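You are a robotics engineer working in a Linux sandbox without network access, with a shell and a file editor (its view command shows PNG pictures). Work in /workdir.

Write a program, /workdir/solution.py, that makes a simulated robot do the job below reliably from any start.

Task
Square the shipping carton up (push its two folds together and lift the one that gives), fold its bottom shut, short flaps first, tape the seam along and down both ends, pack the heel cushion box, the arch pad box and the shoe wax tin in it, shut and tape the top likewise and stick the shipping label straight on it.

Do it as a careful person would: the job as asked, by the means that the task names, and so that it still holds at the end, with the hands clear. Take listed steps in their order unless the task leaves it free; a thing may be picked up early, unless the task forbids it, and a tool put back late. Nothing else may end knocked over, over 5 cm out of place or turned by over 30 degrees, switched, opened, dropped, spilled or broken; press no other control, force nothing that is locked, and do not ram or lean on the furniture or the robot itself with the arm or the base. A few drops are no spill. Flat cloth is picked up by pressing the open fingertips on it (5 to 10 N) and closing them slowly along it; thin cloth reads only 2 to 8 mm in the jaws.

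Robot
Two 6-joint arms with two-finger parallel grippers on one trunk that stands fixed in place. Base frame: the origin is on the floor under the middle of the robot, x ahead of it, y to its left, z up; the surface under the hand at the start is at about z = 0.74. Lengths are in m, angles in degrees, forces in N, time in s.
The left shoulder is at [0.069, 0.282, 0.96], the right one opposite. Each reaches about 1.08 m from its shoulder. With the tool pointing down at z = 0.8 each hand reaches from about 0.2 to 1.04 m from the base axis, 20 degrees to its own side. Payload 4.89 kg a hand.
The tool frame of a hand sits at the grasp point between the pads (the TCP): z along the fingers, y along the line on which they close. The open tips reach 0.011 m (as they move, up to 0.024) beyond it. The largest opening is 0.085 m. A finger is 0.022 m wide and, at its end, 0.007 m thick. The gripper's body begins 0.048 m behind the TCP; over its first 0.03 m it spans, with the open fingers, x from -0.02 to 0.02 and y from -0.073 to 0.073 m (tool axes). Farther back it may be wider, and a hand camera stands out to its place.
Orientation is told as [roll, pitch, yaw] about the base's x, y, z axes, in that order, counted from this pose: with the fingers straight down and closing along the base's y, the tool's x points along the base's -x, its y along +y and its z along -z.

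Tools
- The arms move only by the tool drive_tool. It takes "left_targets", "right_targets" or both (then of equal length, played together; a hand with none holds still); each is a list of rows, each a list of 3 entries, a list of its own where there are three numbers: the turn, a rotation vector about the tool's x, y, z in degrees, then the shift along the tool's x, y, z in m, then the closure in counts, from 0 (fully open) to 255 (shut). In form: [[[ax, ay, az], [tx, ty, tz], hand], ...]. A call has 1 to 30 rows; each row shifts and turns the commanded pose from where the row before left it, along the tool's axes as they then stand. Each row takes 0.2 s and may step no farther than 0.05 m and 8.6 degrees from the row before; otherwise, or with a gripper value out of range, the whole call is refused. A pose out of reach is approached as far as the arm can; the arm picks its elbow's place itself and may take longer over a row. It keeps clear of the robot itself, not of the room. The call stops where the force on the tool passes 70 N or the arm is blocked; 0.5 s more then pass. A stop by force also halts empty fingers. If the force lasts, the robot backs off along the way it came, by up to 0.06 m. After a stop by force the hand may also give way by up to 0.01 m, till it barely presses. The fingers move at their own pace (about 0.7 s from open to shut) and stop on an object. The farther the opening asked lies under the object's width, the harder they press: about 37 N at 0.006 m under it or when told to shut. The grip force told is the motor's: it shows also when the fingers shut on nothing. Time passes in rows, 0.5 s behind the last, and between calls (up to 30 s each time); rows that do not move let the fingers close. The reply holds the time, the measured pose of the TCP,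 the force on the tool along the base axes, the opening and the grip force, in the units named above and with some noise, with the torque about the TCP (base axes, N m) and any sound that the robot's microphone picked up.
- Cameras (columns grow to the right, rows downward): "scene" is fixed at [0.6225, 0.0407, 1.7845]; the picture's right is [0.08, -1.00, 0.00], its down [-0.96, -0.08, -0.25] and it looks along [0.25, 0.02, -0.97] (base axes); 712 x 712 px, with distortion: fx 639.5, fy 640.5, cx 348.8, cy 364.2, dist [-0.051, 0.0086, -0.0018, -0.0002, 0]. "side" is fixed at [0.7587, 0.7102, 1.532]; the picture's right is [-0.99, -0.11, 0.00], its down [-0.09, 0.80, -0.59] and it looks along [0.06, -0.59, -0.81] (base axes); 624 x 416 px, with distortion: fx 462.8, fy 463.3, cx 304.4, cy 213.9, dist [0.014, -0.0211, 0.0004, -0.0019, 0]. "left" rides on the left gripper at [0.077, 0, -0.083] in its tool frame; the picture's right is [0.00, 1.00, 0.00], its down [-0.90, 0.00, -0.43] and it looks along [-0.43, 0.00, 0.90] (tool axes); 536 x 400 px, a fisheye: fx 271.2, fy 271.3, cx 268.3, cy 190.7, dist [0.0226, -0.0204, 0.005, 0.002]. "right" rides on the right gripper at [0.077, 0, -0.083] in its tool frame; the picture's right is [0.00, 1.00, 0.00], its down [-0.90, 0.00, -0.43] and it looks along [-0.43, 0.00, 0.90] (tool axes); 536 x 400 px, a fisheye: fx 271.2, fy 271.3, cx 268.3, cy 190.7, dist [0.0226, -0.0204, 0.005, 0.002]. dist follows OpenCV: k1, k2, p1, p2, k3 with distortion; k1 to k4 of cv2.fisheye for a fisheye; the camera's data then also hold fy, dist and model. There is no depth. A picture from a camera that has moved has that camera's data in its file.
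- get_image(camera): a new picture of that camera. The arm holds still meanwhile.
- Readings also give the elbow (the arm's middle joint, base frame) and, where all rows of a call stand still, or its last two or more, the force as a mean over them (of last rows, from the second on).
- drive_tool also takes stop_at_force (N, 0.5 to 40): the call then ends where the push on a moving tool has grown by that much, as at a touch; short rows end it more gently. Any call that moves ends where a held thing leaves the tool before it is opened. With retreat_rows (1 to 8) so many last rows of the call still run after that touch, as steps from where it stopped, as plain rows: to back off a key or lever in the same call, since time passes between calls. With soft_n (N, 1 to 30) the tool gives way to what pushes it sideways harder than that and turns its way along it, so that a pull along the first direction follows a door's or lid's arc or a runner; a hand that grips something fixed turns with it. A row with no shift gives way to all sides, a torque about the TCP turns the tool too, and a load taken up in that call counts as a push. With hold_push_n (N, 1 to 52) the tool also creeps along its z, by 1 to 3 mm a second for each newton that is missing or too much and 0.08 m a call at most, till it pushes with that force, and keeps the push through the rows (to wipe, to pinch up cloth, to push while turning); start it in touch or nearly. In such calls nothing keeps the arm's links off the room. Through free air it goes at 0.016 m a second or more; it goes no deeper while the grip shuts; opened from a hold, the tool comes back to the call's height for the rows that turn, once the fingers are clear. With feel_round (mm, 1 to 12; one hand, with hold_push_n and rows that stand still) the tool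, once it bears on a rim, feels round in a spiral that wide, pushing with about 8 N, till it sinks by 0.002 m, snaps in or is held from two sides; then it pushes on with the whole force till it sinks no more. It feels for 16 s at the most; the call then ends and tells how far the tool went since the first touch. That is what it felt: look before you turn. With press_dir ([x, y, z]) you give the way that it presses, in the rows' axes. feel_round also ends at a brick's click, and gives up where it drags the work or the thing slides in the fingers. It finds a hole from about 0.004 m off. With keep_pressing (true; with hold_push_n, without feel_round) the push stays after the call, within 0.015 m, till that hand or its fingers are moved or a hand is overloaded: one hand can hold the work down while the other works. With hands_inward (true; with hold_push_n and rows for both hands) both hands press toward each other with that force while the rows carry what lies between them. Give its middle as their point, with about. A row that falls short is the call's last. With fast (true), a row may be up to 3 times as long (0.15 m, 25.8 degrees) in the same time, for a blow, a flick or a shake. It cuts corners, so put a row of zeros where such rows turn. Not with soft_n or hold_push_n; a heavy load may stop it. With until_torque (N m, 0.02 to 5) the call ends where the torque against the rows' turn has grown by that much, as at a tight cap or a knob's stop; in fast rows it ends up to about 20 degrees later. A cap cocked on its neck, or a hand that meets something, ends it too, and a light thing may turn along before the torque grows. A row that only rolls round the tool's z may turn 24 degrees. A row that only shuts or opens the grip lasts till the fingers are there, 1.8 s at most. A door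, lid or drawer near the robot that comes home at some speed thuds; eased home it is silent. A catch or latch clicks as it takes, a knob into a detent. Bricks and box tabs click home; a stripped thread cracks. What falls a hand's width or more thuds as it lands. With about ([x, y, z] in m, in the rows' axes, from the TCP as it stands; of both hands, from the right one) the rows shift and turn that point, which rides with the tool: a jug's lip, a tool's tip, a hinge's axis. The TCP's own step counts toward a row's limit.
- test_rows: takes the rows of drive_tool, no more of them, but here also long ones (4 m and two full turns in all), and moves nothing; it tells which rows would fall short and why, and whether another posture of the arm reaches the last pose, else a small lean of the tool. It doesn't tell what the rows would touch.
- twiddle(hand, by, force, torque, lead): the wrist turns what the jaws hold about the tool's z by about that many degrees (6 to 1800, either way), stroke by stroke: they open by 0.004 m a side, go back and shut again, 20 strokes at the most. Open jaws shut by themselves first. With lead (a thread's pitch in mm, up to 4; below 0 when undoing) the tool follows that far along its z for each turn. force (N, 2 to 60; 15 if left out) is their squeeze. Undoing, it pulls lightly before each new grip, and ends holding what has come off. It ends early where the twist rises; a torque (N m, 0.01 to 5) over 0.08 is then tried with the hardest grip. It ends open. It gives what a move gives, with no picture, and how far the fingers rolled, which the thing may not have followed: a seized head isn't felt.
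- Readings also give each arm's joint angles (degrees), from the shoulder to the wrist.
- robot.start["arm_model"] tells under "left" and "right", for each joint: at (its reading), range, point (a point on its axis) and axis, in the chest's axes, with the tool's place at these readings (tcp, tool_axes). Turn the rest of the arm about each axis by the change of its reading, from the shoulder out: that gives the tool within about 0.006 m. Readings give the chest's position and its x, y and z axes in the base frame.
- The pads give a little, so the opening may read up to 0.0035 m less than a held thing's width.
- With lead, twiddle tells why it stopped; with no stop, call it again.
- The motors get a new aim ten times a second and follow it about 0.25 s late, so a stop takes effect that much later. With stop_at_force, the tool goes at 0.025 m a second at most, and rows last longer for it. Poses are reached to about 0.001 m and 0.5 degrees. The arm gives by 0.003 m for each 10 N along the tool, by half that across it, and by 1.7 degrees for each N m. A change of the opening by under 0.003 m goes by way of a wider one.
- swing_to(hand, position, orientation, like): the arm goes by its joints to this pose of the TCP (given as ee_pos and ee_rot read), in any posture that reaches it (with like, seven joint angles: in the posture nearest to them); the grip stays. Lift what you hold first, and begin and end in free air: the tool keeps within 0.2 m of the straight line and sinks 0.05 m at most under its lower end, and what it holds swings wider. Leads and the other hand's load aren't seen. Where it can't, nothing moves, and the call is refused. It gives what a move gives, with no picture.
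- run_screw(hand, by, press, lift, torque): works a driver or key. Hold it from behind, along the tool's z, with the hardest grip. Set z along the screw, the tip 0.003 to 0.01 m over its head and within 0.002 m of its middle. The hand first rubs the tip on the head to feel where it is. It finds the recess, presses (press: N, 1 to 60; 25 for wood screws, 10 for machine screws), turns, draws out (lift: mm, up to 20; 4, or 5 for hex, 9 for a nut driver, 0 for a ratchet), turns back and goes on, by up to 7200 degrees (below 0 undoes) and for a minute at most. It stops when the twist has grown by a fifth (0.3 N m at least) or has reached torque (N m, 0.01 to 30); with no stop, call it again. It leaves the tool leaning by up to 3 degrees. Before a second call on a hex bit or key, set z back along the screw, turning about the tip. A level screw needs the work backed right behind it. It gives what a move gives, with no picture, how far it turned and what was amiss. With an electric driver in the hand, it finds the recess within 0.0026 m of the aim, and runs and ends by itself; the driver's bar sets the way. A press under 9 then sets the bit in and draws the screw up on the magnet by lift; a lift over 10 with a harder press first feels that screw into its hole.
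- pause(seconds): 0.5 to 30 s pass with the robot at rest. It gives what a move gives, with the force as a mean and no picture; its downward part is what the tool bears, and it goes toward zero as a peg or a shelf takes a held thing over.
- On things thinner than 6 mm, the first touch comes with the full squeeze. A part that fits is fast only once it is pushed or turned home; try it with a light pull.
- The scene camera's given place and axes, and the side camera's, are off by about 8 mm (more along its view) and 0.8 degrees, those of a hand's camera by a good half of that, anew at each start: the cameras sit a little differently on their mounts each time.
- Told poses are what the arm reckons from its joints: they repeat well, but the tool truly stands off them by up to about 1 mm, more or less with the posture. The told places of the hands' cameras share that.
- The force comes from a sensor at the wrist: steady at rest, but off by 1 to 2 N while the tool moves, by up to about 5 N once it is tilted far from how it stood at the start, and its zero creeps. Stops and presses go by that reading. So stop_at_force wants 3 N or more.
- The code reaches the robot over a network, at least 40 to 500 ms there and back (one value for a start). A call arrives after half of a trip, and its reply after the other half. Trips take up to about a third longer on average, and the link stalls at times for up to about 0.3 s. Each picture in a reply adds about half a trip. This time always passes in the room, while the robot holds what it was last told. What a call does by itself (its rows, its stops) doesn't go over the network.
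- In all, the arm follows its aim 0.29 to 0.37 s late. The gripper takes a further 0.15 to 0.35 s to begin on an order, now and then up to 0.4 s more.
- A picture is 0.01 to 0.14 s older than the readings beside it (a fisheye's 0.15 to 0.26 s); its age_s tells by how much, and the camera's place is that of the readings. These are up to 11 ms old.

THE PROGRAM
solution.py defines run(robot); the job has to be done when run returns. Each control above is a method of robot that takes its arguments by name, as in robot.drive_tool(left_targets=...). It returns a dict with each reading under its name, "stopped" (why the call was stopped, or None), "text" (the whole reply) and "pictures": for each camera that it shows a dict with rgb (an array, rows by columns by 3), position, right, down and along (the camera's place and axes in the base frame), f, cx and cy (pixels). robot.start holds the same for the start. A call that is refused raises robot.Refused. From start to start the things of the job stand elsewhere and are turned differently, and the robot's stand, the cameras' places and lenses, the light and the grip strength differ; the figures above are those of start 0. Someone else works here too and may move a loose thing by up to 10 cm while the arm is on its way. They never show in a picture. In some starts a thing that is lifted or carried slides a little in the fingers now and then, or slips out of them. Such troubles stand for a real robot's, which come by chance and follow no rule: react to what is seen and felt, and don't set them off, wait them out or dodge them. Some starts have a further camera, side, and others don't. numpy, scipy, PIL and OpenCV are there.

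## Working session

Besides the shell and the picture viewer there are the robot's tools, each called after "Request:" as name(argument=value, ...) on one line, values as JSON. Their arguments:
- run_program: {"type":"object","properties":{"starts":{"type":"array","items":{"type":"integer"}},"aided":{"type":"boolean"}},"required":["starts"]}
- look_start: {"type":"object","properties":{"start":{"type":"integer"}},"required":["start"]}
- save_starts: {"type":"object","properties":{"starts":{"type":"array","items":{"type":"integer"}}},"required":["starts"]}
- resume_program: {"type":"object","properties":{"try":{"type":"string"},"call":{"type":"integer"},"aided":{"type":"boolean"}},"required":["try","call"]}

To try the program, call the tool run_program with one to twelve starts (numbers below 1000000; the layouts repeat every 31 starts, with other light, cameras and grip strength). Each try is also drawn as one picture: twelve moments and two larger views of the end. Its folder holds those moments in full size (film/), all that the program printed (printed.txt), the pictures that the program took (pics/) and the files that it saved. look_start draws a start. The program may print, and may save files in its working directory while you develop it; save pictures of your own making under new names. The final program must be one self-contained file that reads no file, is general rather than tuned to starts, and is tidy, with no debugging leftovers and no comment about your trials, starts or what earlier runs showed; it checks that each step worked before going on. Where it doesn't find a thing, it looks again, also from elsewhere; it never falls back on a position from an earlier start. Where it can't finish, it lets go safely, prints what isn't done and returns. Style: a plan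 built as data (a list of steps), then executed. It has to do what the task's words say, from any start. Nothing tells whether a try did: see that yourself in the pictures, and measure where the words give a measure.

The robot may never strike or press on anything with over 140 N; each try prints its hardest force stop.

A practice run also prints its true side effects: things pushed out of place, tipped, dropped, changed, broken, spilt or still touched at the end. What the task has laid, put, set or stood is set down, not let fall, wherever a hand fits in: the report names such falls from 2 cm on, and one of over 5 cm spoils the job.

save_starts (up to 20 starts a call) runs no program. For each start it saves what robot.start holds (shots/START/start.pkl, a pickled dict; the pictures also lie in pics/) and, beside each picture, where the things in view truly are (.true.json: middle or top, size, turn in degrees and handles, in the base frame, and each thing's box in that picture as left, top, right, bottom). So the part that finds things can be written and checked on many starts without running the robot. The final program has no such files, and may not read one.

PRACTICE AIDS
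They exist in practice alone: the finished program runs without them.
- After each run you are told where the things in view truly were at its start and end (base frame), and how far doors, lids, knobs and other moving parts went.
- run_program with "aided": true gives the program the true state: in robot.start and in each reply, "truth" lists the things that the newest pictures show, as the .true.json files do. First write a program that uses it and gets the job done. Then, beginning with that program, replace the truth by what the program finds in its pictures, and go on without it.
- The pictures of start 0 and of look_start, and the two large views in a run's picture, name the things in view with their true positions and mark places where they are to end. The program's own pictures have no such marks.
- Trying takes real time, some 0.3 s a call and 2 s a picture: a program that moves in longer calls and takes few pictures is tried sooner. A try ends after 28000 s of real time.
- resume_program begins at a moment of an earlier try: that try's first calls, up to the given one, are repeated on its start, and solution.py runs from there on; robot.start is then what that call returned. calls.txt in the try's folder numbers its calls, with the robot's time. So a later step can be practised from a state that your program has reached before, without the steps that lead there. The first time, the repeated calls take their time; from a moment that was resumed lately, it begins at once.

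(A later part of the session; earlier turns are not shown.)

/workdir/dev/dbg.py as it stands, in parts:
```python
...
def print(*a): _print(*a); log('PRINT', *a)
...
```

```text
truly, at the start (base frame, m): shipping carton middle [0.787, 0.09, 0.742], turned -81.0 degrees; heel cushion box middle [0.922, 0.392, 0.767], turned 70.0 degrees; shipping carton inside top [0.743, 0.083, 0.833], turned -81.0 degrees; arch pad box middle [0.847, 0.42, 0.764], turned 70.0 degrees; shoe wax tin middle [0.772, 0.448, 0.761], turned 70.0 degrees; shipping label middle [0.726, -0.318, 0.815], turned -99.0 degrees; shipping carton back bottom flap middle [0.719, -0.102, 0.752], turned to 0.0 degrees (shut 90.0, open 0.0); label feeder middle [0.74, -0.32, 0.777], turned -99.0 degrees; shipping carton back wall middle [0.814, -0.087, 0.752], turned to 178.0 degrees (shut 90.0, open 0.0); order board middle [0.848, 0.419, 0.744], turned 70.0 degrees; shipping carton front bottom flap middle [0.692, 0.076, 0.742], turned to 0.0 degrees (shut 90.0, open 0.0); red tape gun middle [0.898, -0.332, 0.769], turned 87.0 degrees; shipping carton left bottom flap middle [0.692, 0.096, 0.749], turned to 0.0 degrees (shut 90.0, open 0.0); shipping carton back top flap middle [0.909, -0.073, 0.752], turned to 0.0 degrees (shut 90.0, open 0.0); shipping carton left wall middle [0.784, 0.11, 0.749], turned to 2.0 degrees (shut 90.0, open 0.0)
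truly, at the end (base frame, m): shipping carton middle [0.791, 0.108, 0.792], turned -38.0 degrees; heel cushion box middle [0.727, 0.08, 0.765], turned 52.0 degrees; shipping carton inside top [0.735, 0.035, 0.748], turned -38.0 degrees; arch pad box middle [0.779, 0.028, 0.762], turned 52.0 degrees; shoe wax tin middle [0.673, 0.013, 0.76], turned 76.0 degrees; shipping label middle [0.715, 0.003, 0.845], turned -127.0 degrees; label feeder middle [0.74, -0.32, 0.777], turned -99.0 degrees; order board middle [0.848, 0.419, 0.744], turned 70.0 degrees; shipping carton left top flap middle [0.684, 0.075, 0.839], turned to 89.8 degrees (shut 90.0, open 0.0); shipping carton left wall middle [0.648, 0.102, 0.792], turned to 89.0 degrees (shut 90.0, open 0.0); red tape gun middle [0.895, -0.33, 0.769], turned 86.0 degrees; shipping carton front top flap middle [0.763, 0.072, 0.843], turned to 90.1 degrees (shut 90.0, open 0.0)
truly, parts that move: shipping carton back bottom flap turns from 90 (shut) to 0 (open) degrees: 0 at the start, 0 to 90.3 on the way, 90 at the end; shipping carton back wall turns from 90 (shut) to 0 (open) degrees: 178 at the start, 49.3 to 178 on the way, 91 at the end; shipping carton front bottom flap turns from 90 (shut) to 0 (open) degrees: 0 at the start, 0 to 90.3 on the way, 90 at the end; shipping carton left bottom flap turns from 90 (shut) to 0 (open) degrees: 0 at the start, 0 to 116.7 on the way, 89.7 at the end; shipping carton back top flap turns from 90 (shut) to 0 (open) degrees: 0 at the start, -2.2 to 90.3 on the way, 90 at the end; shipping carton left wall turns from 90 (shut) to 0 (open) degrees: 2 at the start, 2 to 130.7 on the way, 89 at the end; shipping carton left top flap turns from 90 (shut) to 0 (open) degrees: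 0 at the start, 0 to 114.9 on the way, 89.8 at the end; shipping carton front top flap turns from 90 (shut) to 0 (open) degrees: 0 at the start, -1.1 to 90.3 on the way, 90.1 at the end
The carton is packed, taped and labelled.

start 287: the program ran to its end; ended at 802 s after 388 calls; force stops 0; side effects: none; picture: runs/065_start287/film.png
truly, at the start (base frame, m): shipping carton middle [0.812, 0.119, 0.742], turned -74.0 degrees; heel cushion box middle [0.968, 0.394, 0.767], turned 108.0 degrees; shipping carton inside top [0.769, 0.107, 0.833], turned -74.0 degrees; arch pad box middle [0.892, 0.37, 0.764], turned 108.0 degrees; shoe wax tin middle [0.817, 0.346, 0.761], turned 108.0 degrees; shipping label middle [0.696, -0.338, 0.815], turned -65.0 degrees; shipping carton back bottom flap middle [0.769, -0.08, 0.752], turned to 0.0 degrees (shut 90.0, open 0.0); shipping carton right bottom flap middle [0.778, -0.099, 0.745], turned to -0.0 degrees (shut 90.0, open 0.0); label feeder middle [0.708, -0.333, 0.777], turned -65.0 degrees; shipping carton front bottom flap middle [0.719, 0.093, 0.742], turned to 0.0 degrees (shut 90.0, open 0.0); shipping carton left bottom flap middle [0.718, 0.113, 0.749], turned to 0.0 degrees (shut 90.0, open 0.0); shipping carton back wall middle [0.861, -0.054, 0.752], turned to 178.0 degrees (shut 90.0, open 0.0); shipping carton right wall middle [0.867, -0.074, 0.745], turned to 2.0 degrees (shut 90.0, open 0.0); order board middle [0.894, 0.371, 0.744], turned 108.0 degrees; shipping carton left wall middle [0.807, 0.138, 0.749], turned to 2.0 degrees (shut 90.0, open 0.0)
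truly, at the end (base frame, m): shipping carton middle [0.791, 0.109, 0.792], turned -38.0 degrees; heel cushion box middle [0.727, 0.083, 0.765], turned 53.0 degrees; shipping carton inside top [0.734, 0.036, 0.748], turned -38.0 degrees; arch pad box middle [0.778, 0.032, 0.762], turned 53.0 degrees; shoe wax tin middle [0.673, 0.013, 0.76], turned 115.0 degrees; shipping label middle [0.713, 0.005, 0.845], turned -128.0 degrees; label feeder middle [0.708, -0.333, 0.777], turned -65.0 degrees; red tape gun middle [0.882, -0.33, 0.769], turned 84.0 degrees; shipping carton left top flap middle [0.684, 0.077, 0.839], turned to 89.9 degrees (shut 90.0, open 0.0); shipping carton left wall middle [0.647, 0.104, 0.792], turned to 88.8 degrees (shut 90.0, open 0.0); order board middle [0.894, 0.371, 0.744], turned 108.0 degrees; shipping carton front top flap middle [0.763, 0.073, 0.843], turned to 90.1 degrees (shut 90.0, open 0.0)
truly, parts that move: shipping carton back bottom flap turns from 90 (shut) to 0 (open) degrees: 0 at the start, 0 to 90.3 on the way, 90 at the end; shipping carton right bottom flap turns from 90 (shut) to 0 (open) degrees: -0 at the start, -0 to 119.9 on the way, 89.7 at the end; shipping carton front bottom flap turns from 90 (shut) to 0 (open) degrees: 0 at the start, 0 to 90.3 on the way, 90 at the end; shipping carton left bottom flap turns from 90 (shut) to 0 (open) degrees: 0 at the start, 0 to 118.7 on the way, 89.7 at the end; shipping carton back wall turns from 90 (shut) to 0 (open) degrees: 178 at the start, 49 to 178 on the way, 91.2 at the end; shipping carton right wall turns from 90 (shut) to 0 (open) degrees: 2 at the start, 2 to 131 on the way, 88.8 at the end; shipping carton left wall turns from 90 (shut) to 0 (open) degrees: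 2 at the start, 2 to 131 on the way, 88.8 at the end; shipping carton left top flap turns from 90 (shut) to 0 (open) degrees: 0 at the start, 0 to 113.9 on the way, 89.9 at the end
The carton is packed, taped and labelled.

start 288: the program ran to its end; ended at 943 s after 413 calls; force stops 0; side effects: none; picture: runs/065_start288/film.png
truly, at the start (base frame, m): shipping carton middle [0.754, -0.005, 0.742], turned -96.0 degrees; heel cushion box middle [0.743, 0.345, 0.767], turned -134.0 degrees; shipping carton inside top [0.71, 0.0, 0.833], turned -96.0 degrees; arch pad box middle [0.8, 0.289, 0.764], turned -134.0 degrees; shoe wax tin middle [0.857, 0.234, 0.761], turned -134.0 degrees; shipping label middle [0.704, -0.373, 0.815], turned -110.0 degrees; order board middle [0.799, 0.29, 0.744], turned -134.0 degrees; shipping carton back bottom flap middle [0.639, -0.173, 0.752], turned to 0.0 degrees (shut 90.0, open 0.0); shipping carton back wall middle [0.735, -0.184, 0.752], turned to 178.0 degrees (shut 90.0, open 0.0); shipping carton front bottom flap middle [0.658, 0.006, 0.742], turned to 0.0 degrees (shut 90.0, open 0.0); shipping carton left bottom flap middle [0.664, 0.025, 0.749], turned to 0.0 degrees (shut 90.0, open 0.0); label feeder middle [0.717, -0.378, 0.777], turned -110.0 degrees; shipping carton left wall middle [0.756, 0.015, 0.749], turned to 2.0 degrees (shut 90.0, open 0.0); shipping carton back top flap middle [0.831, -0.194, 0.752], turned to 0.0 degrees (shut 90.0, open 0.0); cream tray middle [0.833, 0.685, 0.757], turned -90.0 degrees
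truly, at the end (base frame, m): shipping carton middle [0.793, 0.009, 0.792], turned -39.0 degrees; heel cushion box middle [0.727, -0.017, 0.765], turned -128.0 degrees; shipping carton inside top [0.735, -0.062, 0.748], turned -39.0 degrees; arch pad box middle [0.777, -0.066, 0.762], turned -129.0 degrees; shoe wax tin middle [0.673, -0.083, 0.76], turned -128.0 degrees; shipping label middle [0.715, -0.093, 0.845], turned -131.0 degrees; label feeder middle [0.717, -0.378, 0.777], turned -110.0 degrees; order board middle [0.799, 0.29, 0.744], turned -134.0 degrees; shipping carton back top flap middle [0.707, -0.099, 0.843], turned to 90.0 degrees (shut 90.0, open 0.0); red tape gun middle [0.886, -0.446, 0.769], turned 85.0 degrees; shipping carton back wall middle [0.678, -0.134, 0.792], turned to 90.6 degrees (shut 90.0, open 0.0); shipping carton right top flap middle [0.786, -0.105, 0.839], turned to 89.8 degrees (shut 90.0, open 0.0)
truly, parts that move: shipping carton back bottom flap turns from 90 (shut) to 0 (open) degrees: 0 at the start, 0 to 90.3 on the way, 90 at the end; shipping carton back wall turns from 90 (shut) to 0 (open) degrees: 178 at the start, 48.6 to 178 on the way, 90.6 at the end; shipping carton front bottom flap turns from 90 (shut) to 0 (open) degrees: 0 at the start, 0 to 90.3 on the way, 90 at the end; shipping carton left bottom flap turns from 90 (shut) to 0 (open) degrees: 0 at the start, 0 to 115.4 on the way, 89.7 at the end; shipping carton left wall turns from 90 (shut) to 0 (open) degrees: 2 at the start, 2 to 131.4 on the way, 89.4 at the end; shipping carton back top flap turns from 90 (shut) to 0 (open) degrees: 0 at the start, -1.5 to 90.3 on the way, 90 at the end; shipping carton left top flap turns from 90 (shut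) to 0 (open) degrees: 0 at the start, 0 to 114 on the way, 89.8 at the end; shipping carton front top flap turns from 90 (shut) to 0 (open) degrees: 0 at the start, -1.2 to 90.3 on the way, 90.1 at the end
Trouble while trying to tape the bottom: a move was stopped in row 1 (right hand): the held thing left the tool.
The carton is packed, taped and labelled.

start 289: the program ran to its end; ended at 841 s after 390 calls; force stops 0; side effects: none; picture: runs/065_start289/film.png
truly, at the start (base frame, m): shipping carton middle [0.754, 0.045, 0.742], turned -87.0 degrees; heel cushion box middle [0.808, 0.389, 0.767], turned -167.0 degrees; shipping carton inside top [0.71, 0.043, 0.833], turned -87.0 degrees; arch pad box middle [0.826, 0.311, 0.764], turned -167.0 degrees; shoe wax tin middle [0.843, 0.234, 0.761], turned -167.0 degrees; shipping label middle [0.724, -0.427, 0.815], turned -95.0 degrees; shipping carton back bottom flap middle [0.667, -0.14, 0.752], turned to 0.0 degrees (shut 90.0, open 0.0); shipping carton right bottom flap middle [0.672, -0.159, 0.745], turned to -0.0 degrees (shut 90.0, open 0.0); order board middle [0.825, 0.313, 0.744], turned -167.0 degrees; shipping carton back wall middle [0.763, -0.135, 0.752], turned to 178.0 degrees (shut 90.0, open 0.0); shipping carton right wall middle [0.764, -0.155, 0.745], turned to 2.0 degrees (shut 90.0, open 0.0); shipping carton front bottom flap middle [0.658, 0.04, 0.742], turned to 0.0 degrees (shut 90.0, open 0.0); shipping carton left bottom flap middle [0.661, 0.06, 0.749], turned to 0.0 degrees (shut 90.0, open 0.0); shipping carton left wall middle [0.753, 0.065, 0.749], turned to 2.0 degrees (shut 90.0, open 0.0); shipping carton back top flap middle [0.859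, -0.13, 0.752], turned to 0.0 degrees (shut 90.0, open 0.0); shipping carton right top flap middle [0.856, -0.151, 0.745], turned to -0.0 degrees (shut 90.0, open 0.0)
truly, at the end (base frame, m): shipping carton middle [0.795, 0.034, 0.792], turned -40.0 degrees; heel cushion box middle [0.729, 0.009, 0.765], turned -129.0 degrees; shipping carton inside top [0.737, -0.037, 0.748], turned -40.0 degrees; arch pad box middle [0.779, -0.043, 0.762], turned -129.0 degrees; shoe wax tin middle [0.675, -0.059, 0.76], turned -162.0 degrees; shipping label middle [0.715, -0.069, 0.845], turned -129.0 degrees; label feeder middle [0.738, -0.428, 0.777], turned -95.0 degrees; order board middle [0.825, 0.313, 0.744], turned -167.0 degrees; red tape gun middle [0.893, -0.462, 0.769], turned 91.0 degrees; shipping carton back wall middle [0.681, -0.11, 0.792], turned to 91.1 degrees (shut 90.0, open 0.0); shipping carton back top flap middle [0.71, -0.075, 0.843], turned to 90.0 degrees (shut 90.0, open 0.0); shipping carton right top flap middle [0.788, -0.081, 0.839], turned to 89.8 degrees (shut 90.0, open 0.0)
truly, parts that move: shipping carton back bottom flap turns from 90 (shut) to 0 (open) degrees: 0 at the start, 0 to 90.3 on the way, 90 at the end; shipping carton right bottom flap turns from 90 (shut) to 0 (open) degrees: -0 at the start, -0 to 123.7 on the way, 89.7 at the end; shipping carton back wall turns from 90 (shut) to 0 (open) degrees: 178 at the start, 48.2 to 178 on the way, 91.1 at the end; shipping carton right wall turns from 90 (shut) to 0 (open) degrees: 2 at the start, 2 to 131.8 on the way, 88.9 at the end; shipping carton front bottom flap turns from 90 (shut) to 0 (open) degrees: 0 at the start, 0 to 90.3 on the way, 90 at the end; shipping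 carton left bottom flap turns from 90 (shut) to 0 (open) degrees: 0 at the start, 0 to 115.3 on the way, 89.7 at the end; shipping carton left wall turns from 90 (shut) to 0 (open) degrees: 2 at the start, 2 to 131.8 on the way, 88.9 at the end; shipping carton back top flap turns from 90 (shut) to 0 (open) degrees: 0 at the start, -1.4 to 90.3 on the way, 90 at the end
The carton is packed, taped and labelled.

start 290: the program ran to its end; ended at 1108 s after 558 calls; force stops 0; side effects: none; picture: runs/065_start290/film.png
truly, at the start (base frame, m): shipping carton middle [0.807, 0.081, 0.742], turned -85.0 degrees; heel cushion box middle [0.841, 0.351, 0.767], turned -110.0 degrees; shipping carton inside top [0.762, 0.077, 0.833], turned -85.0 degrees; arch pad box middle [0.916, 0.323, 0.764], turned -110.0 degrees; shoe wax tin middle [0.991, 0.296, 0.761], turned -110.0 degrees; shipping label middle [0.784, -0.286, 0.815], turned -88.0 degrees; shipping carton left bottom flap middle [0.713, 0.093, 0.749], turned to 0.0 degrees (shut 90.0, open 0.0); shipping carton back bottom flap middle [0.726, -0.106, 0.752], turned to 0.0 degrees (shut 90.0, open 0.0); shipping carton front bottom flap middle [0.711, 0.073, 0.742], turned to 0.0 degrees (shut 90.0, open 0.0); order board middle [0.915, 0.324, 0.744], turned -110.0 degrees; shipping carton left wall middle [0.805, 0.101, 0.749], turned to 2.0 degrees (shut 90.0, open 0.0); label feeder middle [0.798, -0.285, 0.777], turned -88.0 degrees; shipping carton back wall middle [0.822, -0.098, 0.752], turned to 178.0 degrees (shut 90.0, open 0.0)
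truly, at the end (base frame, m): shipping carton middle [0.794, 0.11, 0.792], turned -40.0 degrees; heel cushion box middle [0.728, 0.085, 0.765], turned -129.0 degrees; shipping carton inside top [0.736, 0.039, 0.748], turned -40.0 degrees; arch pad box middle [0.778, 0.034, 0.762], turned -130.0 degrees; shoe wax tin middle [0.674, 0.018, 0.76], turned 180.0 degrees; shipping label middle [0.713, 0.009, 0.846], turned -130.0 degrees; label feeder middle [0.798, -0.285, 0.777], turned -88.0 degrees; shipping carton left top flap middle [0.685, 0.081, 0.839], turned to 89.9 degrees (shut 90.0, open 0.0); shipping carton left wall middle [0.65, 0.11, 0.792], turned to 89.5 degrees (shut 90.0, open 0.0); shipping carton front top flap middle [0.765, 0.075, 0.843], turned to 90.1 degrees (shut 90.0, open 0.0)
truly, parts that move: shipping carton left bottom flap turns from 90 (shut) to 0 (open) degrees: 0 at the start, 0 to 116.7 on the way, 89.7 at the end; shipping carton back bottom flap turns from 90 (shut) to 0 (open) degrees: 0 at the start, 0 to 90.3 on the way, 90 at the end; shipping carton front bottom flap turns from 90 (shut) to 0 (open) degrees: 0 at the start, -2.9 to 90.3 on the way, 90 at the end; shipping carton left wall turns from 90 (shut) to 0 (open) degrees: 2 at the start, 2 to 132.8 on the way, 89.5 at the end; shipping carton back wall turns from 90 (shut) to 0 (open) degrees: 178 at the start, 47.2 to 178 on the way, 90.5 at the end; shipping carton left top flap turns from 90 (shut) to 0 (open) degrees: 0 at the start, 0 to 113.5 on the way, 89.9 at the end; shipping carton front top flap turns from 90 (shut) to 0 (open) degrees: 0 at the start, -1 to 90.3 on the way, 90.1 at the end; shipping carton back top flap turns from 90 (shut) to 0 (open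) degrees: 0 at the start, -0.4 to 90.3 on the way, 90.1 at the end
Trouble while trying to tape the bottom: the tape has torn.
Trouble while trying to tape the bottom: the tape gun has slid in the fingers.
Trouble while trying to tape the bottom: the tape has torn.
Trouble while trying to tape the bottom: the tape has torn.
Trouble while trying to tape the bottom: the tape gun has slid in the fingers.
The carton is packed, taped and labelled.

start 291: the program ran to its end; ended at 798 s after 387 calls; force stops 0; side effects: none; picture: runs/065_start291/film.png
truly, at the start (base frame, m): shipping carton middle [0.749, 0.076, 0.742], turned -73.0 degrees; heel cushion box middle [0.706, 0.305, 0.767], turned -59.0 degrees; shipping carton inside top [0.707, 0.063, 0.833], turned -73.0 degrees; arch pad box middle [0.774, 0.346, 0.764], turned -59.0 degrees; shoe wax tin middle [0.841, 0.387, 0.761], turned -59.0 degrees; shipping label middle [0.726, -0.387, 0.815], turned -89.0 degrees; order board middle [0.772, 0.345, 0.744], turned -59.0 degrees; shipping carton back bottom flap middle [0.71, -0.124, 0.752], turned to 0.0 degrees (shut 90.0, open 0.0); shipping carton right bottom flap middle [0.719, -0.142, 0.745], turned to -0.0 degrees (shut 90.0, open 0.0); shipping carton front bottom flap middle [0.657, 0.048, 0.742], turned to 0.0 degrees (shut 90.0, open 0.0); shipping carton left bottom flap middle [0.655, 0.068, 0.749], turned to 0.0 degrees (shut 90.0, open 0.0); shipping carton back wall middle [0.802, -0.096, 0.752], turned to 178.0 degrees (shut 90.0, open 0.0); shipping carton right wall middle [0.808, -0.116, 0.745], turned to 2.0 degrees (shut 90.0, open 0.0); shipping carton left wall middle [0.743, 0.095, 0.749], turned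 to 2.0 degrees (shut 90.0, open 0.0); label feeder middle [0.74, -0.386, 0.777], turned -89.0 degrees; shipping carton left top flap middle [0.832, 0.122, 0.749], turned to 0.0 degrees (shut 90.0, open 0.0)
truly, at the end (base frame, m): shipping carton middle [0.793, 0.071, 0.792], turned -38.0 degrees; heel cushion box middle [0.728, 0.046, 0.765], turned -128.0 degrees; shipping carton inside top [0.736, -0.001, 0.748], turned -38.0 degrees; arch pad box middle [0.779, -0.005, 0.762], turned -127.0 degrees; shoe wax tin middle [0.674, -0.025, 0.76], turned -51.0 degrees; shipping label middle [0.719, -0.033, 0.845], turned -128.0 degrees; label feeder middle [0.74, -0.386, 0.777], turned -89.0 degrees; order board middle [0.772, 0.345, 0.744], turned -59.0 degrees; red tape gun middle [0.921, -0.417, 0.769], turned 90.0 degrees
truly, parts that move: shipping carton back bottom flap turns from 90 (shut) to 0 (open) degrees: 0 at the start, 0 to 90.3 on the way, 90 at the end; shipping carton right bottom flap turns from 90 (shut) to 0 (open) degrees: -0 at the start, -0 to 121.1 on the way, 89.7 at the end; shipping carton front bottom flap turns from 90 (shut) to 0 (open) degrees: 0 at the start, 0 to 90.3 on the way, 90 at the end; shipping carton left bottom flap turns from 90 (shut) to 0 (open) degrees: 0 at the start, 0 to 116.8 on the way, 89.7 at the end; shipping carton back wall turns from 90 (shut) to 0 (open) degrees: 178 at the start, 48.9 to 178 on the way, 91 at the end; shipping carton right wall turns from 90 (shut) to 0 (open) degrees: 2 at the start, 2 to 131.1 on the way, 89 at the end; shipping carton left wall turns from 90 (shut) to 0 (open) degrees: 2 at the start, 2 to 131.1 on the way, 89 at the end; shipping carton left top flap turns from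 90 (shut) to 0 (open) degrees: 0 at the start, 0 to 112.9 on the way, 89.8 at the end
The carton is packed, taped and labelled.

start 292: the program ran to its end; ended at 860 s after 388 calls; force stops 0; side effects: none; picture: runs/065_start292/film.png
truly, at the start (base frame, m): heel cushion box middle [0.897, 0.321, 0.767], turned 122.0 degrees; shipping carton inside top [0.785, 0.0, 0.833], turned -89.0 degrees; arch pad box middle [0.829, 0.278, 0.764], turned 122.0 degrees; shoe wax tin middle [0.762, 0.236, 0.761], turned 122.0 degrees; shipping label middle [0.688, -0.384, 0.815], turned -71.0 degrees; shipping carton back bottom flap middle [0.738, -0.181, 0.752], turned to 0.0 degrees (shut 90.0, open 0.0); order board middle [0.831, 0.279, 0.744], turned 122.0 degrees; label feeder middle [0.701, -0.379, 0.777], turned -71.0 degrees; shipping carton front bottom flap middle [0.734, -0.001, 0.742], turned to 0.0 degrees (shut 90.0, open 0.0); shipping carton left bottom flap middle [0.737, 0.019, 0.749], turned to 0.0 degrees (shut 90.0, open 0.0); shipping carton back wall middle [0.834, -0.179, 0.752], turned to 178.0 degrees (shut 90.0, open 0.0); shipping carton right wall middle [0.835, -0.199, 0.745], turned to 2.0 degrees (shut 90.0, open 0.0)
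truly, at the end (base frame, m): shipping carton middle [0.794, 0.005, 0.792], turned -39.0 degrees; heel cushion box middle [0.729, -0.021, 0.765], turned 51.0 degrees; shipping carton inside top [0.736, -0.066, 0.748], turned -39.0 degrees; arch pad box middle [0.78, -0.073, 0.762], turned 51.0 degrees; shoe wax tin middle [0.676, -0.089, 0.76], turned 128.0 degrees; shipping label middle [0.718, -0.1, 0.845], turned -129.0 degrees; label feeder middle [0.701, -0.379, 0.777], turned -71.0 degrees; shipping carton back top flap middle [0.712, -0.106, 0.843], turned to 90.1 degrees (shut 90.0, open 0.0); shipping carton back wall middle [0.683, -0.141, 0.792], turned to 92.1 degrees (shut 90.0, open 0.0); red tape gun middle [0.887, -0.465, 0.769], turned 93.0 degrees; order board middle [0.831, 0.279, 0.744], turned 122.0 degrees; shipping carton right top flap middle [0.789, -0.111, 0.839], turned to 89.8 degrees (shut 90.0, open 0.0)
truly, parts that move: shipping carton back bottom flap turns from 90 (shut) to 0 (open) degrees: 0 at the start, 0 to 90.3 on the way, 90 at the end; shipping carton front bottom flap turns from 90 (shut) to 0 (open) degrees: 0 at the start, -0.2 to 90.3 on the way, 90 at the end; shipping carton left bottom flap turns from 90 (shut) to 0 (open) degrees: 0 at the start, 0 to 115.4 on the way, 89.7 at the end; shipping carton back wall turns from 90 (shut) to 0 (open) degrees: 178 at the start, 48.5 to 178 on the way, 92.1 at the end; shipping carton right wall turns from 90 (shut) to 0 (open) degrees: 2 at the start, 2 to 131.5 on the way, 87.9 at the end; shipping carton left wall turns from 90 (shut) to 0 (open) degrees: 2 at the start, 2 to 131.5 on the way, 87.9 at the end; shipping carton left top flap turns from 90 (shut) to 0 (open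) degrees: 0 at the start, 0 to 113.7 on the way, 89.8 at the end; shipping carton front top flap turns from 90 (shut) to 0 (open) degrees: 0 at the start, -1.1 to 90.3 on the way, 90.1 at the end
The carton is packed, taped and labelled.

start 293: the program ran to its end; ended at 795 s after 386 calls; force stops 0; side effects: none; picture: runs/065_start293/film.png
truly, at the start (base frame, m): shipping carton middle [0.838, 0.17, 0.742], turned -90.0 degrees; heel cushion box middle [0.946, 0.53, 0.767], turned -177.0 degrees; shipping carton inside top [0.793, 0.17, 0.833], turned -90.0 degrees; arch pad box middle [0.95, 0.45, 0.764], turned -177.0 degrees; shoe wax tin middle [0.954, 0.371, 0.761], turned -177.0 degrees; shipping label middle [0.759, -0.24, 0.815], turned -90.0 degrees; shipping carton back bottom flap middle [0.742, -0.01, 0.752], turned to 0.0 degrees (shut 90.0, open 0.0); shipping carton left bottom flap middle [0.746, 0.19, 0.749], turned to 0.0 degrees (shut 90.0, open 0.0); shipping carton front bottom flap middle [0.742, 0.17, 0.742], turned to 0.0 degrees (shut 90.0, open 0.0); label feeder middle [0.773, -0.24, 0.777], turned -90.0 degrees; shipping carton back wall middle [0.838, -0.01, 0.752], turned to 178.0 degrees (shut 90.0, open 0.0); shipping carton left wall middle [0.838, 0.19, 0.749], turned to 2.0 degrees (shut 90.0, open 0.0)
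truly, at the end (base frame, m): shipping carton middle [0.798, 0.122, 0.792], turned -41.0 degrees; heel cushion box middle [0.732, 0.096, 0.765], turned 50.0 degrees; shipping carton inside top [0.738, 0.052, 0.748], turned -41.0 degrees; arch pad box middle [0.781, 0.045, 0.762], turned 50.0 degrees; shoe wax tin middle [0.677, 0.033, 0.76], turned 142.0 degrees; shipping label middle [0.717, 0.02, 0.845], turned -131.0 degrees; label feeder middle [0.773, -0.24, 0.777], turned -90.0 degrees; shipping carton left top flap middle [0.691, 0.094, 0.839], turned to 89.8 degrees (shut 90.0, open 0.0); shipping carton left wall middle [0.655, 0.123, 0.792], turned to 87.9 degrees (shut 90.0, open 0.0); shipping carton front top flap middle [0.768, 0.087, 0.843], turned to 90.1 degrees (shut 90.0, open 0.0)
truly, parts that move: shipping carton back bottom flap turns from 90 (shut) to 0 (open) degrees: 0 at the start, -1.2 to 90.3 on the way, 90 at the end; shipping carton left bottom flap turns from 90 (shut) to 0 (open) degrees: 0 at the start, 0 to 115.5 on the way, 89.7 at the end; shipping carton front bottom flap turns from 90 (shut) to 0 (open) degrees: 0 at the start, -2.7 to 90.3 on the way, 90 at the end; shipping carton back wall turns from 90 (shut) to 0 (open) degrees: 178 at the start, 47.6 to 178 on the way, 92.1 at the end; shipping carton left wall turns from 90 (shut) to 0 (open) degrees: 2 at the start, 2 to 132.4 on the way, 87.9 at the end; shipping carton left top flap turns from 90 (shut) to 0 (open) degrees: 0 at the start, -0.2 to 113.6 on the way, 89.8 at the end; shipping carton front top flap turns from 90 (shut) to 0 (open) degrees: 0 at the start, -1.1 to 90.3 on the way, 90.1 at the end; shipping carton back top flap turns from 90 (shut) to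 0 (open) degrees: 0 at the start, -0.8 to 90.3 on the way, 90 at the end
The carton is packed, taped and labelled.

start 294: the program ran to its end; ended at 895 s after 374 calls; force stops 0; side effects: none; picture: runs/065_start294/film.png
truly, at the start (base frame, m): shipping carton middle [0.788, 0.17, 0.742], turned -90.0 degrees; heel cushion box middle [0.881, 0.478, 0.767], turned 92.0 degrees; shipping carton inside top [0.743, 0.17, 0.833], turned -90.0 degrees; arch pad box middle [0.801, 0.475, 0.764], turned 92.0 degrees; shoe wax tin middle [0.722, 0.472, 0.761], turned 92.0 degrees; shipping label middle [0.709, -0.24, 0.815], turned -90.0 degrees; shipping carton back bottom flap middle [0.692, -0.01, 0.752], turned to 0.0 degrees (shut 90.0, open 0.0); label feeder middle [0.723, -0.24, 0.777], turned -90.0 degrees; shipping carton back wall middle [0.788, -0.01, 0.752], turned to 178.0 degrees (shut 90.0, open 0.0); shipping carton back top flap middle [0.884, -0.01, 0.752], turned to 0.0 degrees (shut 90.0, open 0.0); shipping carton front bottom flap middle [0.692, 0.17, 0.742], turned to 0.0 degrees (shut 90.0, open 0.0); shipping carton left bottom flap middle [0.696, 0.19, 0.749], turned to 0.0 degrees (shut 90.0, open 0.0); red tape gun middle [0.888, -0.305, 0.769], turned 90.0 degrees; shipping carton left wall middle [0.788, 0.19, 0.749], turned to 2.0 degrees (shut 90.0, open 0.0); shipping carton front top flap middle [0.884, 0.17, 0.742], turned to 0.0 degrees (shut 90.0, open 0.0); order board middle [0.803, 0.475, 0.744], turned 92.0 degrees
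truly, at the end (base frame, m): shipping carton middle [0.794, 0.115, 0.792], turned -39.0 degrees; heel cushion box middle [0.731, 0.089, 0.765], turned 52.0 degrees; shipping carton inside top [0.737, 0.043, 0.748], turned -39.0 degrees; arch pad box middle [0.78, 0.037, 0.762], turned 52.0 degrees; shoe wax tin middle [0.674, 0.022, 0.76], turned 97.0 degrees; shipping label middle [0.717, 0.01, 0.845], turned -129.0 degrees; label feeder middle [0.723, -0.24, 0.777], turned -90.0 degrees; order board middle [0.803, 0.475, 0.744], turned 92.0 degrees; shipping carton left top flap middle [0.687, 0.084, 0.839], turned to 89.8 degrees (shut 90.0, open 0.0); shipping carton left wall middle [0.651, 0.112, 0.792], turned to 88.8 degrees (shut 90.0, open 0.0); red tape gun middle [0.887, -0.306, 0.769], turned 88.0 degrees; shipping carton front top flap middle [0.766, 0.079, 0.843], turned to 90.1 degrees (shut 90.0, open 0.0)
truly, parts that move: shipping carton back bottom flap turns from 90 (shut) to 0 (open) degrees: 0 at the start, 0 to 90.3 on the way, 90 at the end; shipping carton back wall turns from 90 (shut) to 0 (open) degrees: 178 at the start, 48.9 to 178 on the way, 91.2 at the end; shipping carton back top flap turns from 90 (shut) to 0 (open) degrees: 0 at the start, 0 to 90.3 on the way, 90 at the end; shipping carton front bottom flap turns from 90 (shut) to 0 (open) degrees: 0 at the start, 0 to 90.3 on the way, 90 at the end; shipping carton left bottom flap turns from 90 (shut) to 0 (open) degrees: 0 at the start, 0 to 116.3 on the way, 89.7 at the end; shipping carton left wall turns from 90 (shut) to 0 (open) degrees: 2 at the start, 2 to 131.1 on the way, 88.8 at the end; shipping carton front top flap turns from 90 (shut) to 0 (open) degrees: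 0 at the start, -1.2 to 90.3 on the way, 90.1 at the end; shipping carton left top flap turns from 90 (shut) to 0 (open) degrees: 0 at the start, 0 to 112.8 on the way, 89.8 at the end
The carton is packed, taped and labelled.
```

```bash
cd /workdir; cat tools/ends2.py; python3 tools/ends2.py $(cd runs; ls -d 065_*); python3 -c "
from PIL import Image; print(Image.open('v/a.png').size)"
```

```text
# ends2.py run... : last left/right pictures, and those of the check of the bottom tape (plain builds)
import sys,glob,json,cv2,numpy as np
def tiles(run):
    js=sorted(glob.glob(f'/workdir/runs/{run}/pics/*.json'))
    hand=[j for j in js if j.endswith(('left.json','right.json'))]
    def z(j): return json.load(open(j))['position'][2]
    # the tape checks look from 0.2 m over the top face: bottom-up at z~1.135, top-up at z~1.046
    pairs=[(a,b) for a,b in zip(hand,hand[1:]) if a.endswith('left.json') and b.endswith('right.json')]
    low=[p for p in pairs if all(abs(z(j)-1.135)<0.008 for j in p)]
    top=[p for p in pairs if all(abs(z(j)-1.046)<0.008 for j in p)]
    out=[]
    for j in [*(low[-1] if low else pairs[0]),*(top[-1] if top else pairs[0]),pairs[-1][1]]:
        im=cv2.imread(j[:-5]+'.png'); out.append(cv2.resize(im[60:320,138:398],(200,200),interpolation=cv2.INTER_AREA))
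    row=np.hstack(out); cv2.putText(row,run[9:],(4,16),0,0.6,(0,255,255),2); return row
rows=[tiles(r) for r in sys.argv[1:]]
if len(rows)%2: rows.append(rows[0]*0)
h=len(rows)//2
cv2.imwrite('/workdir/v/a.png',np.hstack([np.vstack(rows[:h]),np.vstack(rows[h:])]))
(2000, 1200)
```

View /workdir/v/a.png

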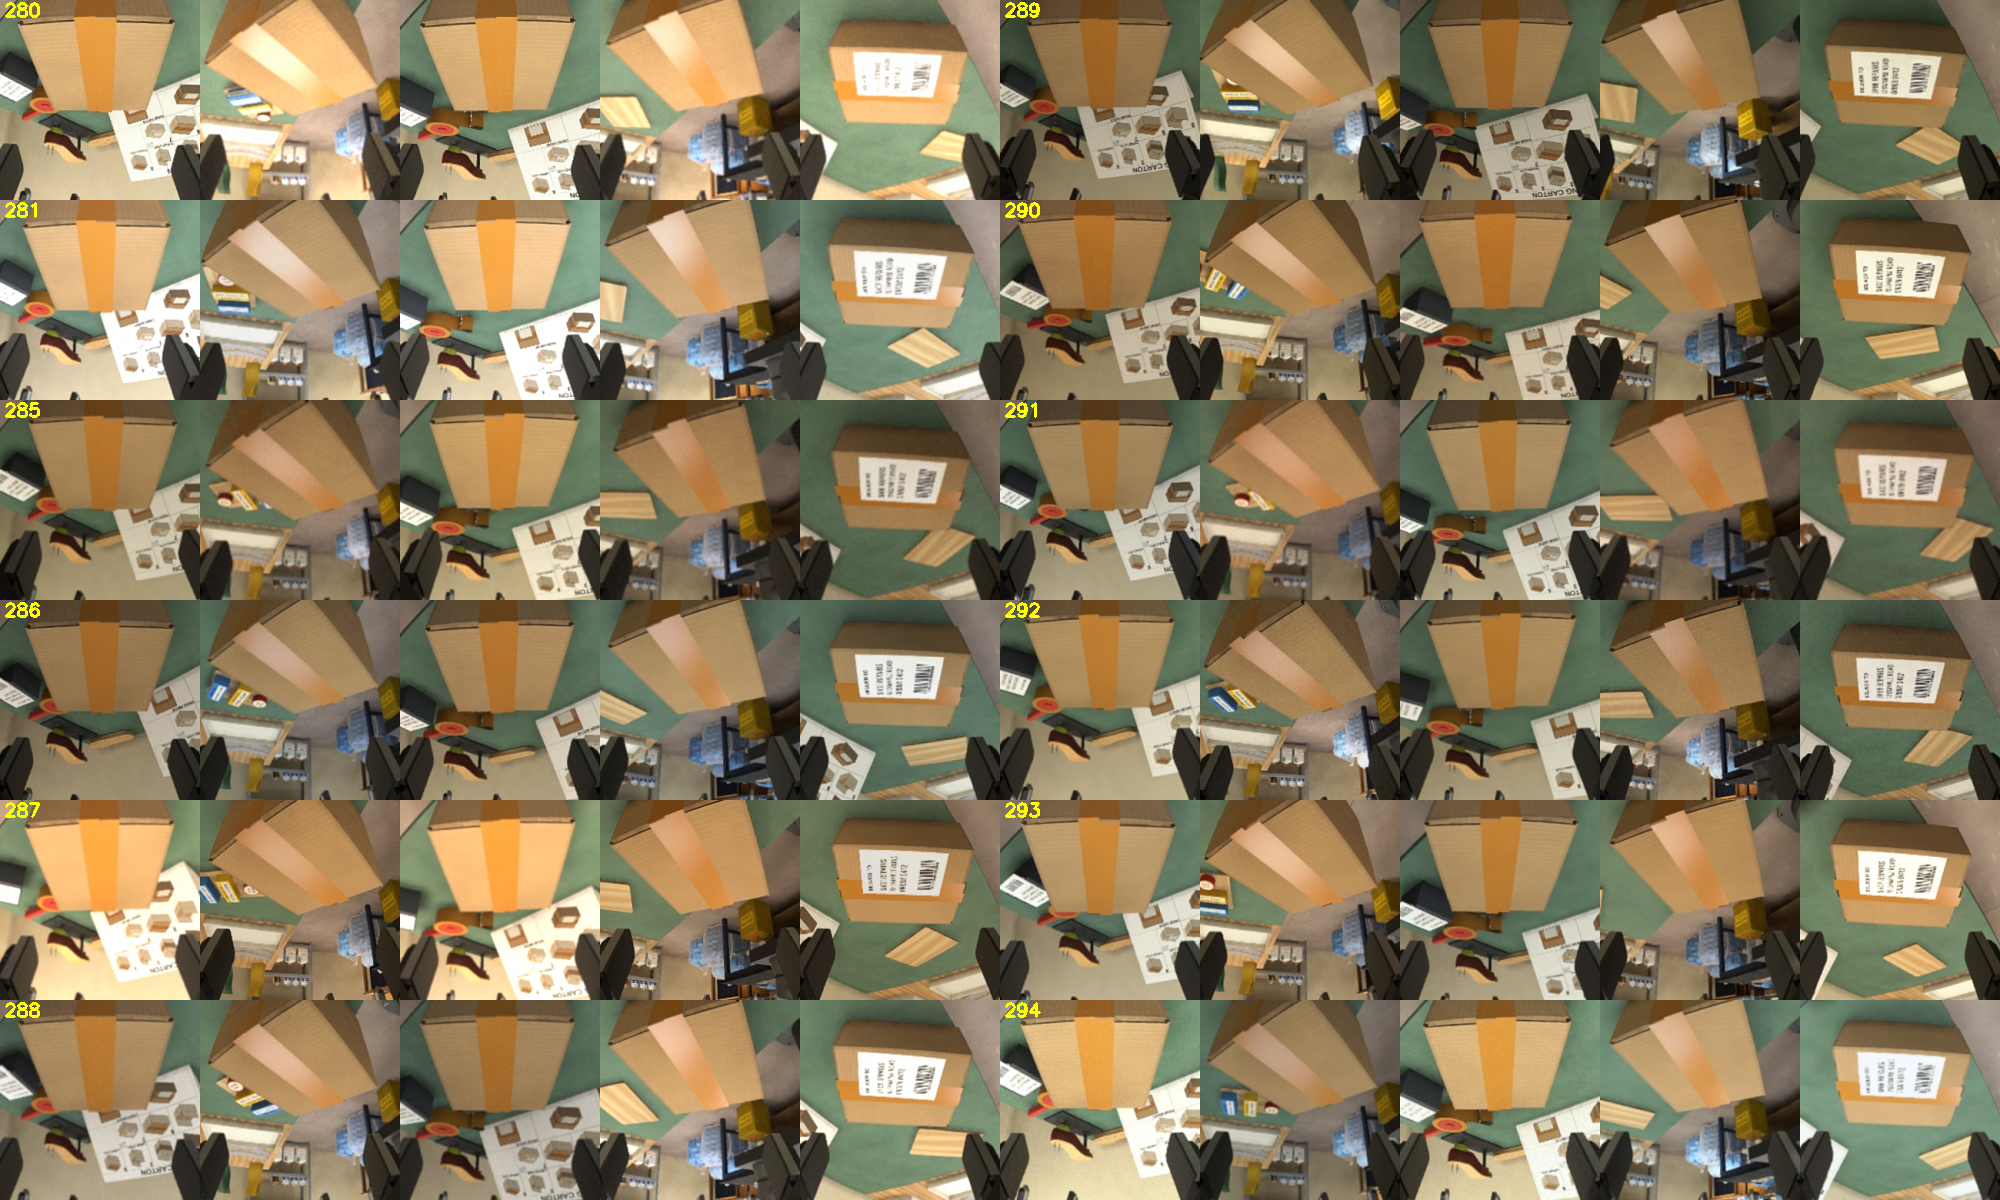

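```bash
cd /workdir; sed -n 1,400p runs/065_start290/calls.txt | awk 'NR>=125 && NR<=345' | cut -c1-150 | grep -v get_image | head -170; grep -n "has torn" -B32 -A14 solution.py | head -120
```

```text
125 262.4 s drive_tool
126 263.4 s pause
128 265.6 s drive_tool
129 266.7 s pause
132 270.3 s drive_tool
133 276.2 s drive_tool
134 277.3 s pause
136 278.9 s drive_tool
137 280.5 s drive_tool
138 281.8 s drive_tool
139 283.2 s drive_tool
140 284.5 s drive_tool
141 285.8 s drive_tool
142 287.2 s drive_tool
143 289.1 s drive_tool
144 294.0 s drive_tool
145 295.1 s pause
146 296.3 s drive_tool
147 298.0 s drive_tool
148 304.8 s drive_tool
149 305.8 s pause
151 310.5 s drive_tool
152 312.4 s drive_tool
153 313.7 s drive_tool
154 315.1 s drive_tool
155 321.1 s drive_tool
156 322.2 s pause
160 330.4 s drive_tool
161 331.5 s pause
164 336.1 s drive_tool
165 337.6 s drive_tool
166 339.2 s drive_tool
167 340.2 s pause
169 341.4 s pause
170 344.9 s drive_tool
171 345.9 s pause
173 350.6 s drive_tool
174 352.4 s drive_tool
175 354.0 s drive_tool
176 355.3 s drive_tool
177 361.5 s drive_tool
178 362.5 s pause
182 370.8 s drive_tool
183 371.9 s pause
186 376.4 s drive_tool
187 378.0 s drive_tool
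188 379.5 s drive_tool
189 380.6 s pause
191 383.2 s drive_tool
192 384.2 s pause
195 387.5 s drive_tool
196 393.5 s drive_tool
197 394.6 s pause
199 396.2 s drive_tool
200 397.8 s drive_tool
201 399.1 s drive_tool
202 400.4 s drive_tool
203 401.8 s drive_tool
204 403.1 s drive_tool
205 404.4 s drive_tool
206 406.4 s drive_tool
207 411.3 s drive_tool
208 412.4 s pause
209 413.5 s drive_tool
210 415.3 s drive_tool
211 422.1 s drive_tool
212 423.2 s pause
214 427.8 s drive_tool
215 429.4 s drive_tool
216 430.8 s drive_tool
217 432.3 s drive_tool
218 433.7 s drive_tool
219 439.6 s drive_tool
220 440.6 s pause
224 448.8 s drive_tool
225 449.9 s pause
228 454.5 s drive_tool
229 456.7 s drive_tool
230 458.3 s drive_tool
231 459.3 s pause
233 462.3 s drive_tool
234 463.3 s pause
237 466.9 s drive_tool
238 473.0 s drive_tool
239 474.1 s pause
241 475.7 s drive_tool
242 477.3 s drive_tool
243 478.6 s drive_tool
244 479.9 s drive_tool
245 481.3 s drive_tool
246 482.6 s drive_tool
247 484.6 s drive_tool
248 489.5 s drive_tool
249 490.5 s pause
250 491.7 s drive_tool
251 492.8 s drive_tool
252 500.0 s drive_tool
253 501.0 s pause
255 505.6 s drive_tool
256 507.5 s drive_tool
257 508.8 s drive_tool
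258 510.2 s drive_tool
259 515.6 s drive_tool
260 516.7 s pause
264 523.7 s drive_tool
265 524.8 s pause
268 529.2 s drive_tool
269 531.5 s drive_tool
270 533.0 s drive_tool
271 534.1 s pause
273 535.2 s pause
274 538.1 s drive_tool
275 539.2 s pause
277 543.8 s drive_tool
278 545.7 s drive_tool
279 547.2 s drive_tool
280 548.5 s drive_tool
281 554.8 s drive_tool
282 555.8 s pause
286 563.3 s drive_tool
287 564.4 s pause
290 568.9 s drive_tool
291 570.4 s drive_tool
292 572.0 s drive_tool
293 573.0 s pause
295 575.1 s drive_tool
296 576.1 s pause
299 579.6 s drive_tool
300 586.2 s drive_tool
301 587.2 s pause
303 588.9 s drive_tool
304 590.4 s drive_tool
305 591.7 s drive_tool
306 593.1 s drive_tool
307 594.4 s drive_tool
308 595.8 s drive_tool
309 597.7 s drive_tool
310 602.6 s drive_tool
311 605.4 s drive_tool
312 607.2 s drive_tool
313 611.0 s drive_tool
314 612.8 s drive_tool
315 614.1 s drive_tool
316 615.5 s drive_tool
317 622.2 s drive_tool
318 623.5 s drive_tool
319 626.9 s drive_tool
320 628.8 s drive_tool
321 633.2 s drive_tool
322 635.1 s drive_tool
323 636.6 s drive_tool
324 638.2 s drive_tool
325 640.1 s drive_tool
326 647.8 s drive_tool
327 653.7 s drive_tool
328 654.8 s pause
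330 659.4 s drive_tool
331 661.3 s drive_tool
332 662.8 s drive_tool
333 664.1 s drive_tool
334 671.4 s drive_tool
335 672.5 s pause
339 678.6 s drive_tool
340 679.7 s pause
344 682.2 s drive_tool
345 688.1 s drive_tool
1776-            return [{'right': pose.back(distance)} for distance in (0, 0.08)]
1777-
1778-        if gun.overturned:
1779-            self.turn_gun_over()
1780-        self.draw_gun_out(lambda: map(reach, (0, -5, 5)), [gun.name, 'bench'])
1781-        self.take('right', gun, [grasp], GUN_GRIP, GUN_BALLS + (0, 0, GUN_HEIGHT, 0))
1782-
1783-    def return_gun(self):
1784-        if self.bench.gun in self.homes:
1785-            if not self.held['right']:
1786-                self.take_gun()
1787-            self.put_back('right')
1788-            require(self.bench.gun not in self.homes, 'the tape gun is not where it belongs')
1789-
1790-    def tape(self):
1791-        """Holds the long flaps shut and runs a strip up one end, along the seam and down the other end."""
1792-        rig, carton, offset = self.rig, self.carton, np.zeros(3)
1793-
1794-        def hold(height, o):
1795-            return {'left': touch_pose(vec(0.06, 0, height), Z, leaning(X * 20, X), o).placed(*carton.top())}
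1796-
1797-        def steady(height, along, lean):
1798-            return {'left': touch_pose(vec(along, -0.07, height), Z, leaning(-Y * lean, -Y)).placed(origin, Q)}
1799-
1800-        def roller(way_point):
1801-            return {'right': self.held['right'].carrying(roller_pose(*(way_point + offset)).placed(origin, Q))}
1802-
1803-        def roll(way, step):
1804-            rig.move(*(roller(way_point) for way_point in way), step=step, turn=6, dwell=2)
1805-
1806-        def lay(way, step):
1807-            roll(way, step)
1808:            require(not rig.heard('snap'), 'the tape has torn')
1809-
1810-        def leverage():
1811-            return (rig.torque('right') - idle_torque) @ Q[:, 1]
1812-
1813-        def lean_on_end(force):
1814-            """Corrects the way toward this push on the far wall; tells whether the push is nearly there."""
1815-            excess = (rig.force('right') - idle_force) @ Q[:, 0] - force
1816-            offset[0] += np.clip(excess * 0.4, -2.5, 2.5)
1817-            return excess > -2.5
1818-
1819-        self.keep_in_place()
1820-        self.take_gun()
1821-        self.bench.approach(carton, hold(0.11, OPEN))
1822-        origin, Q = carton.top()
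```

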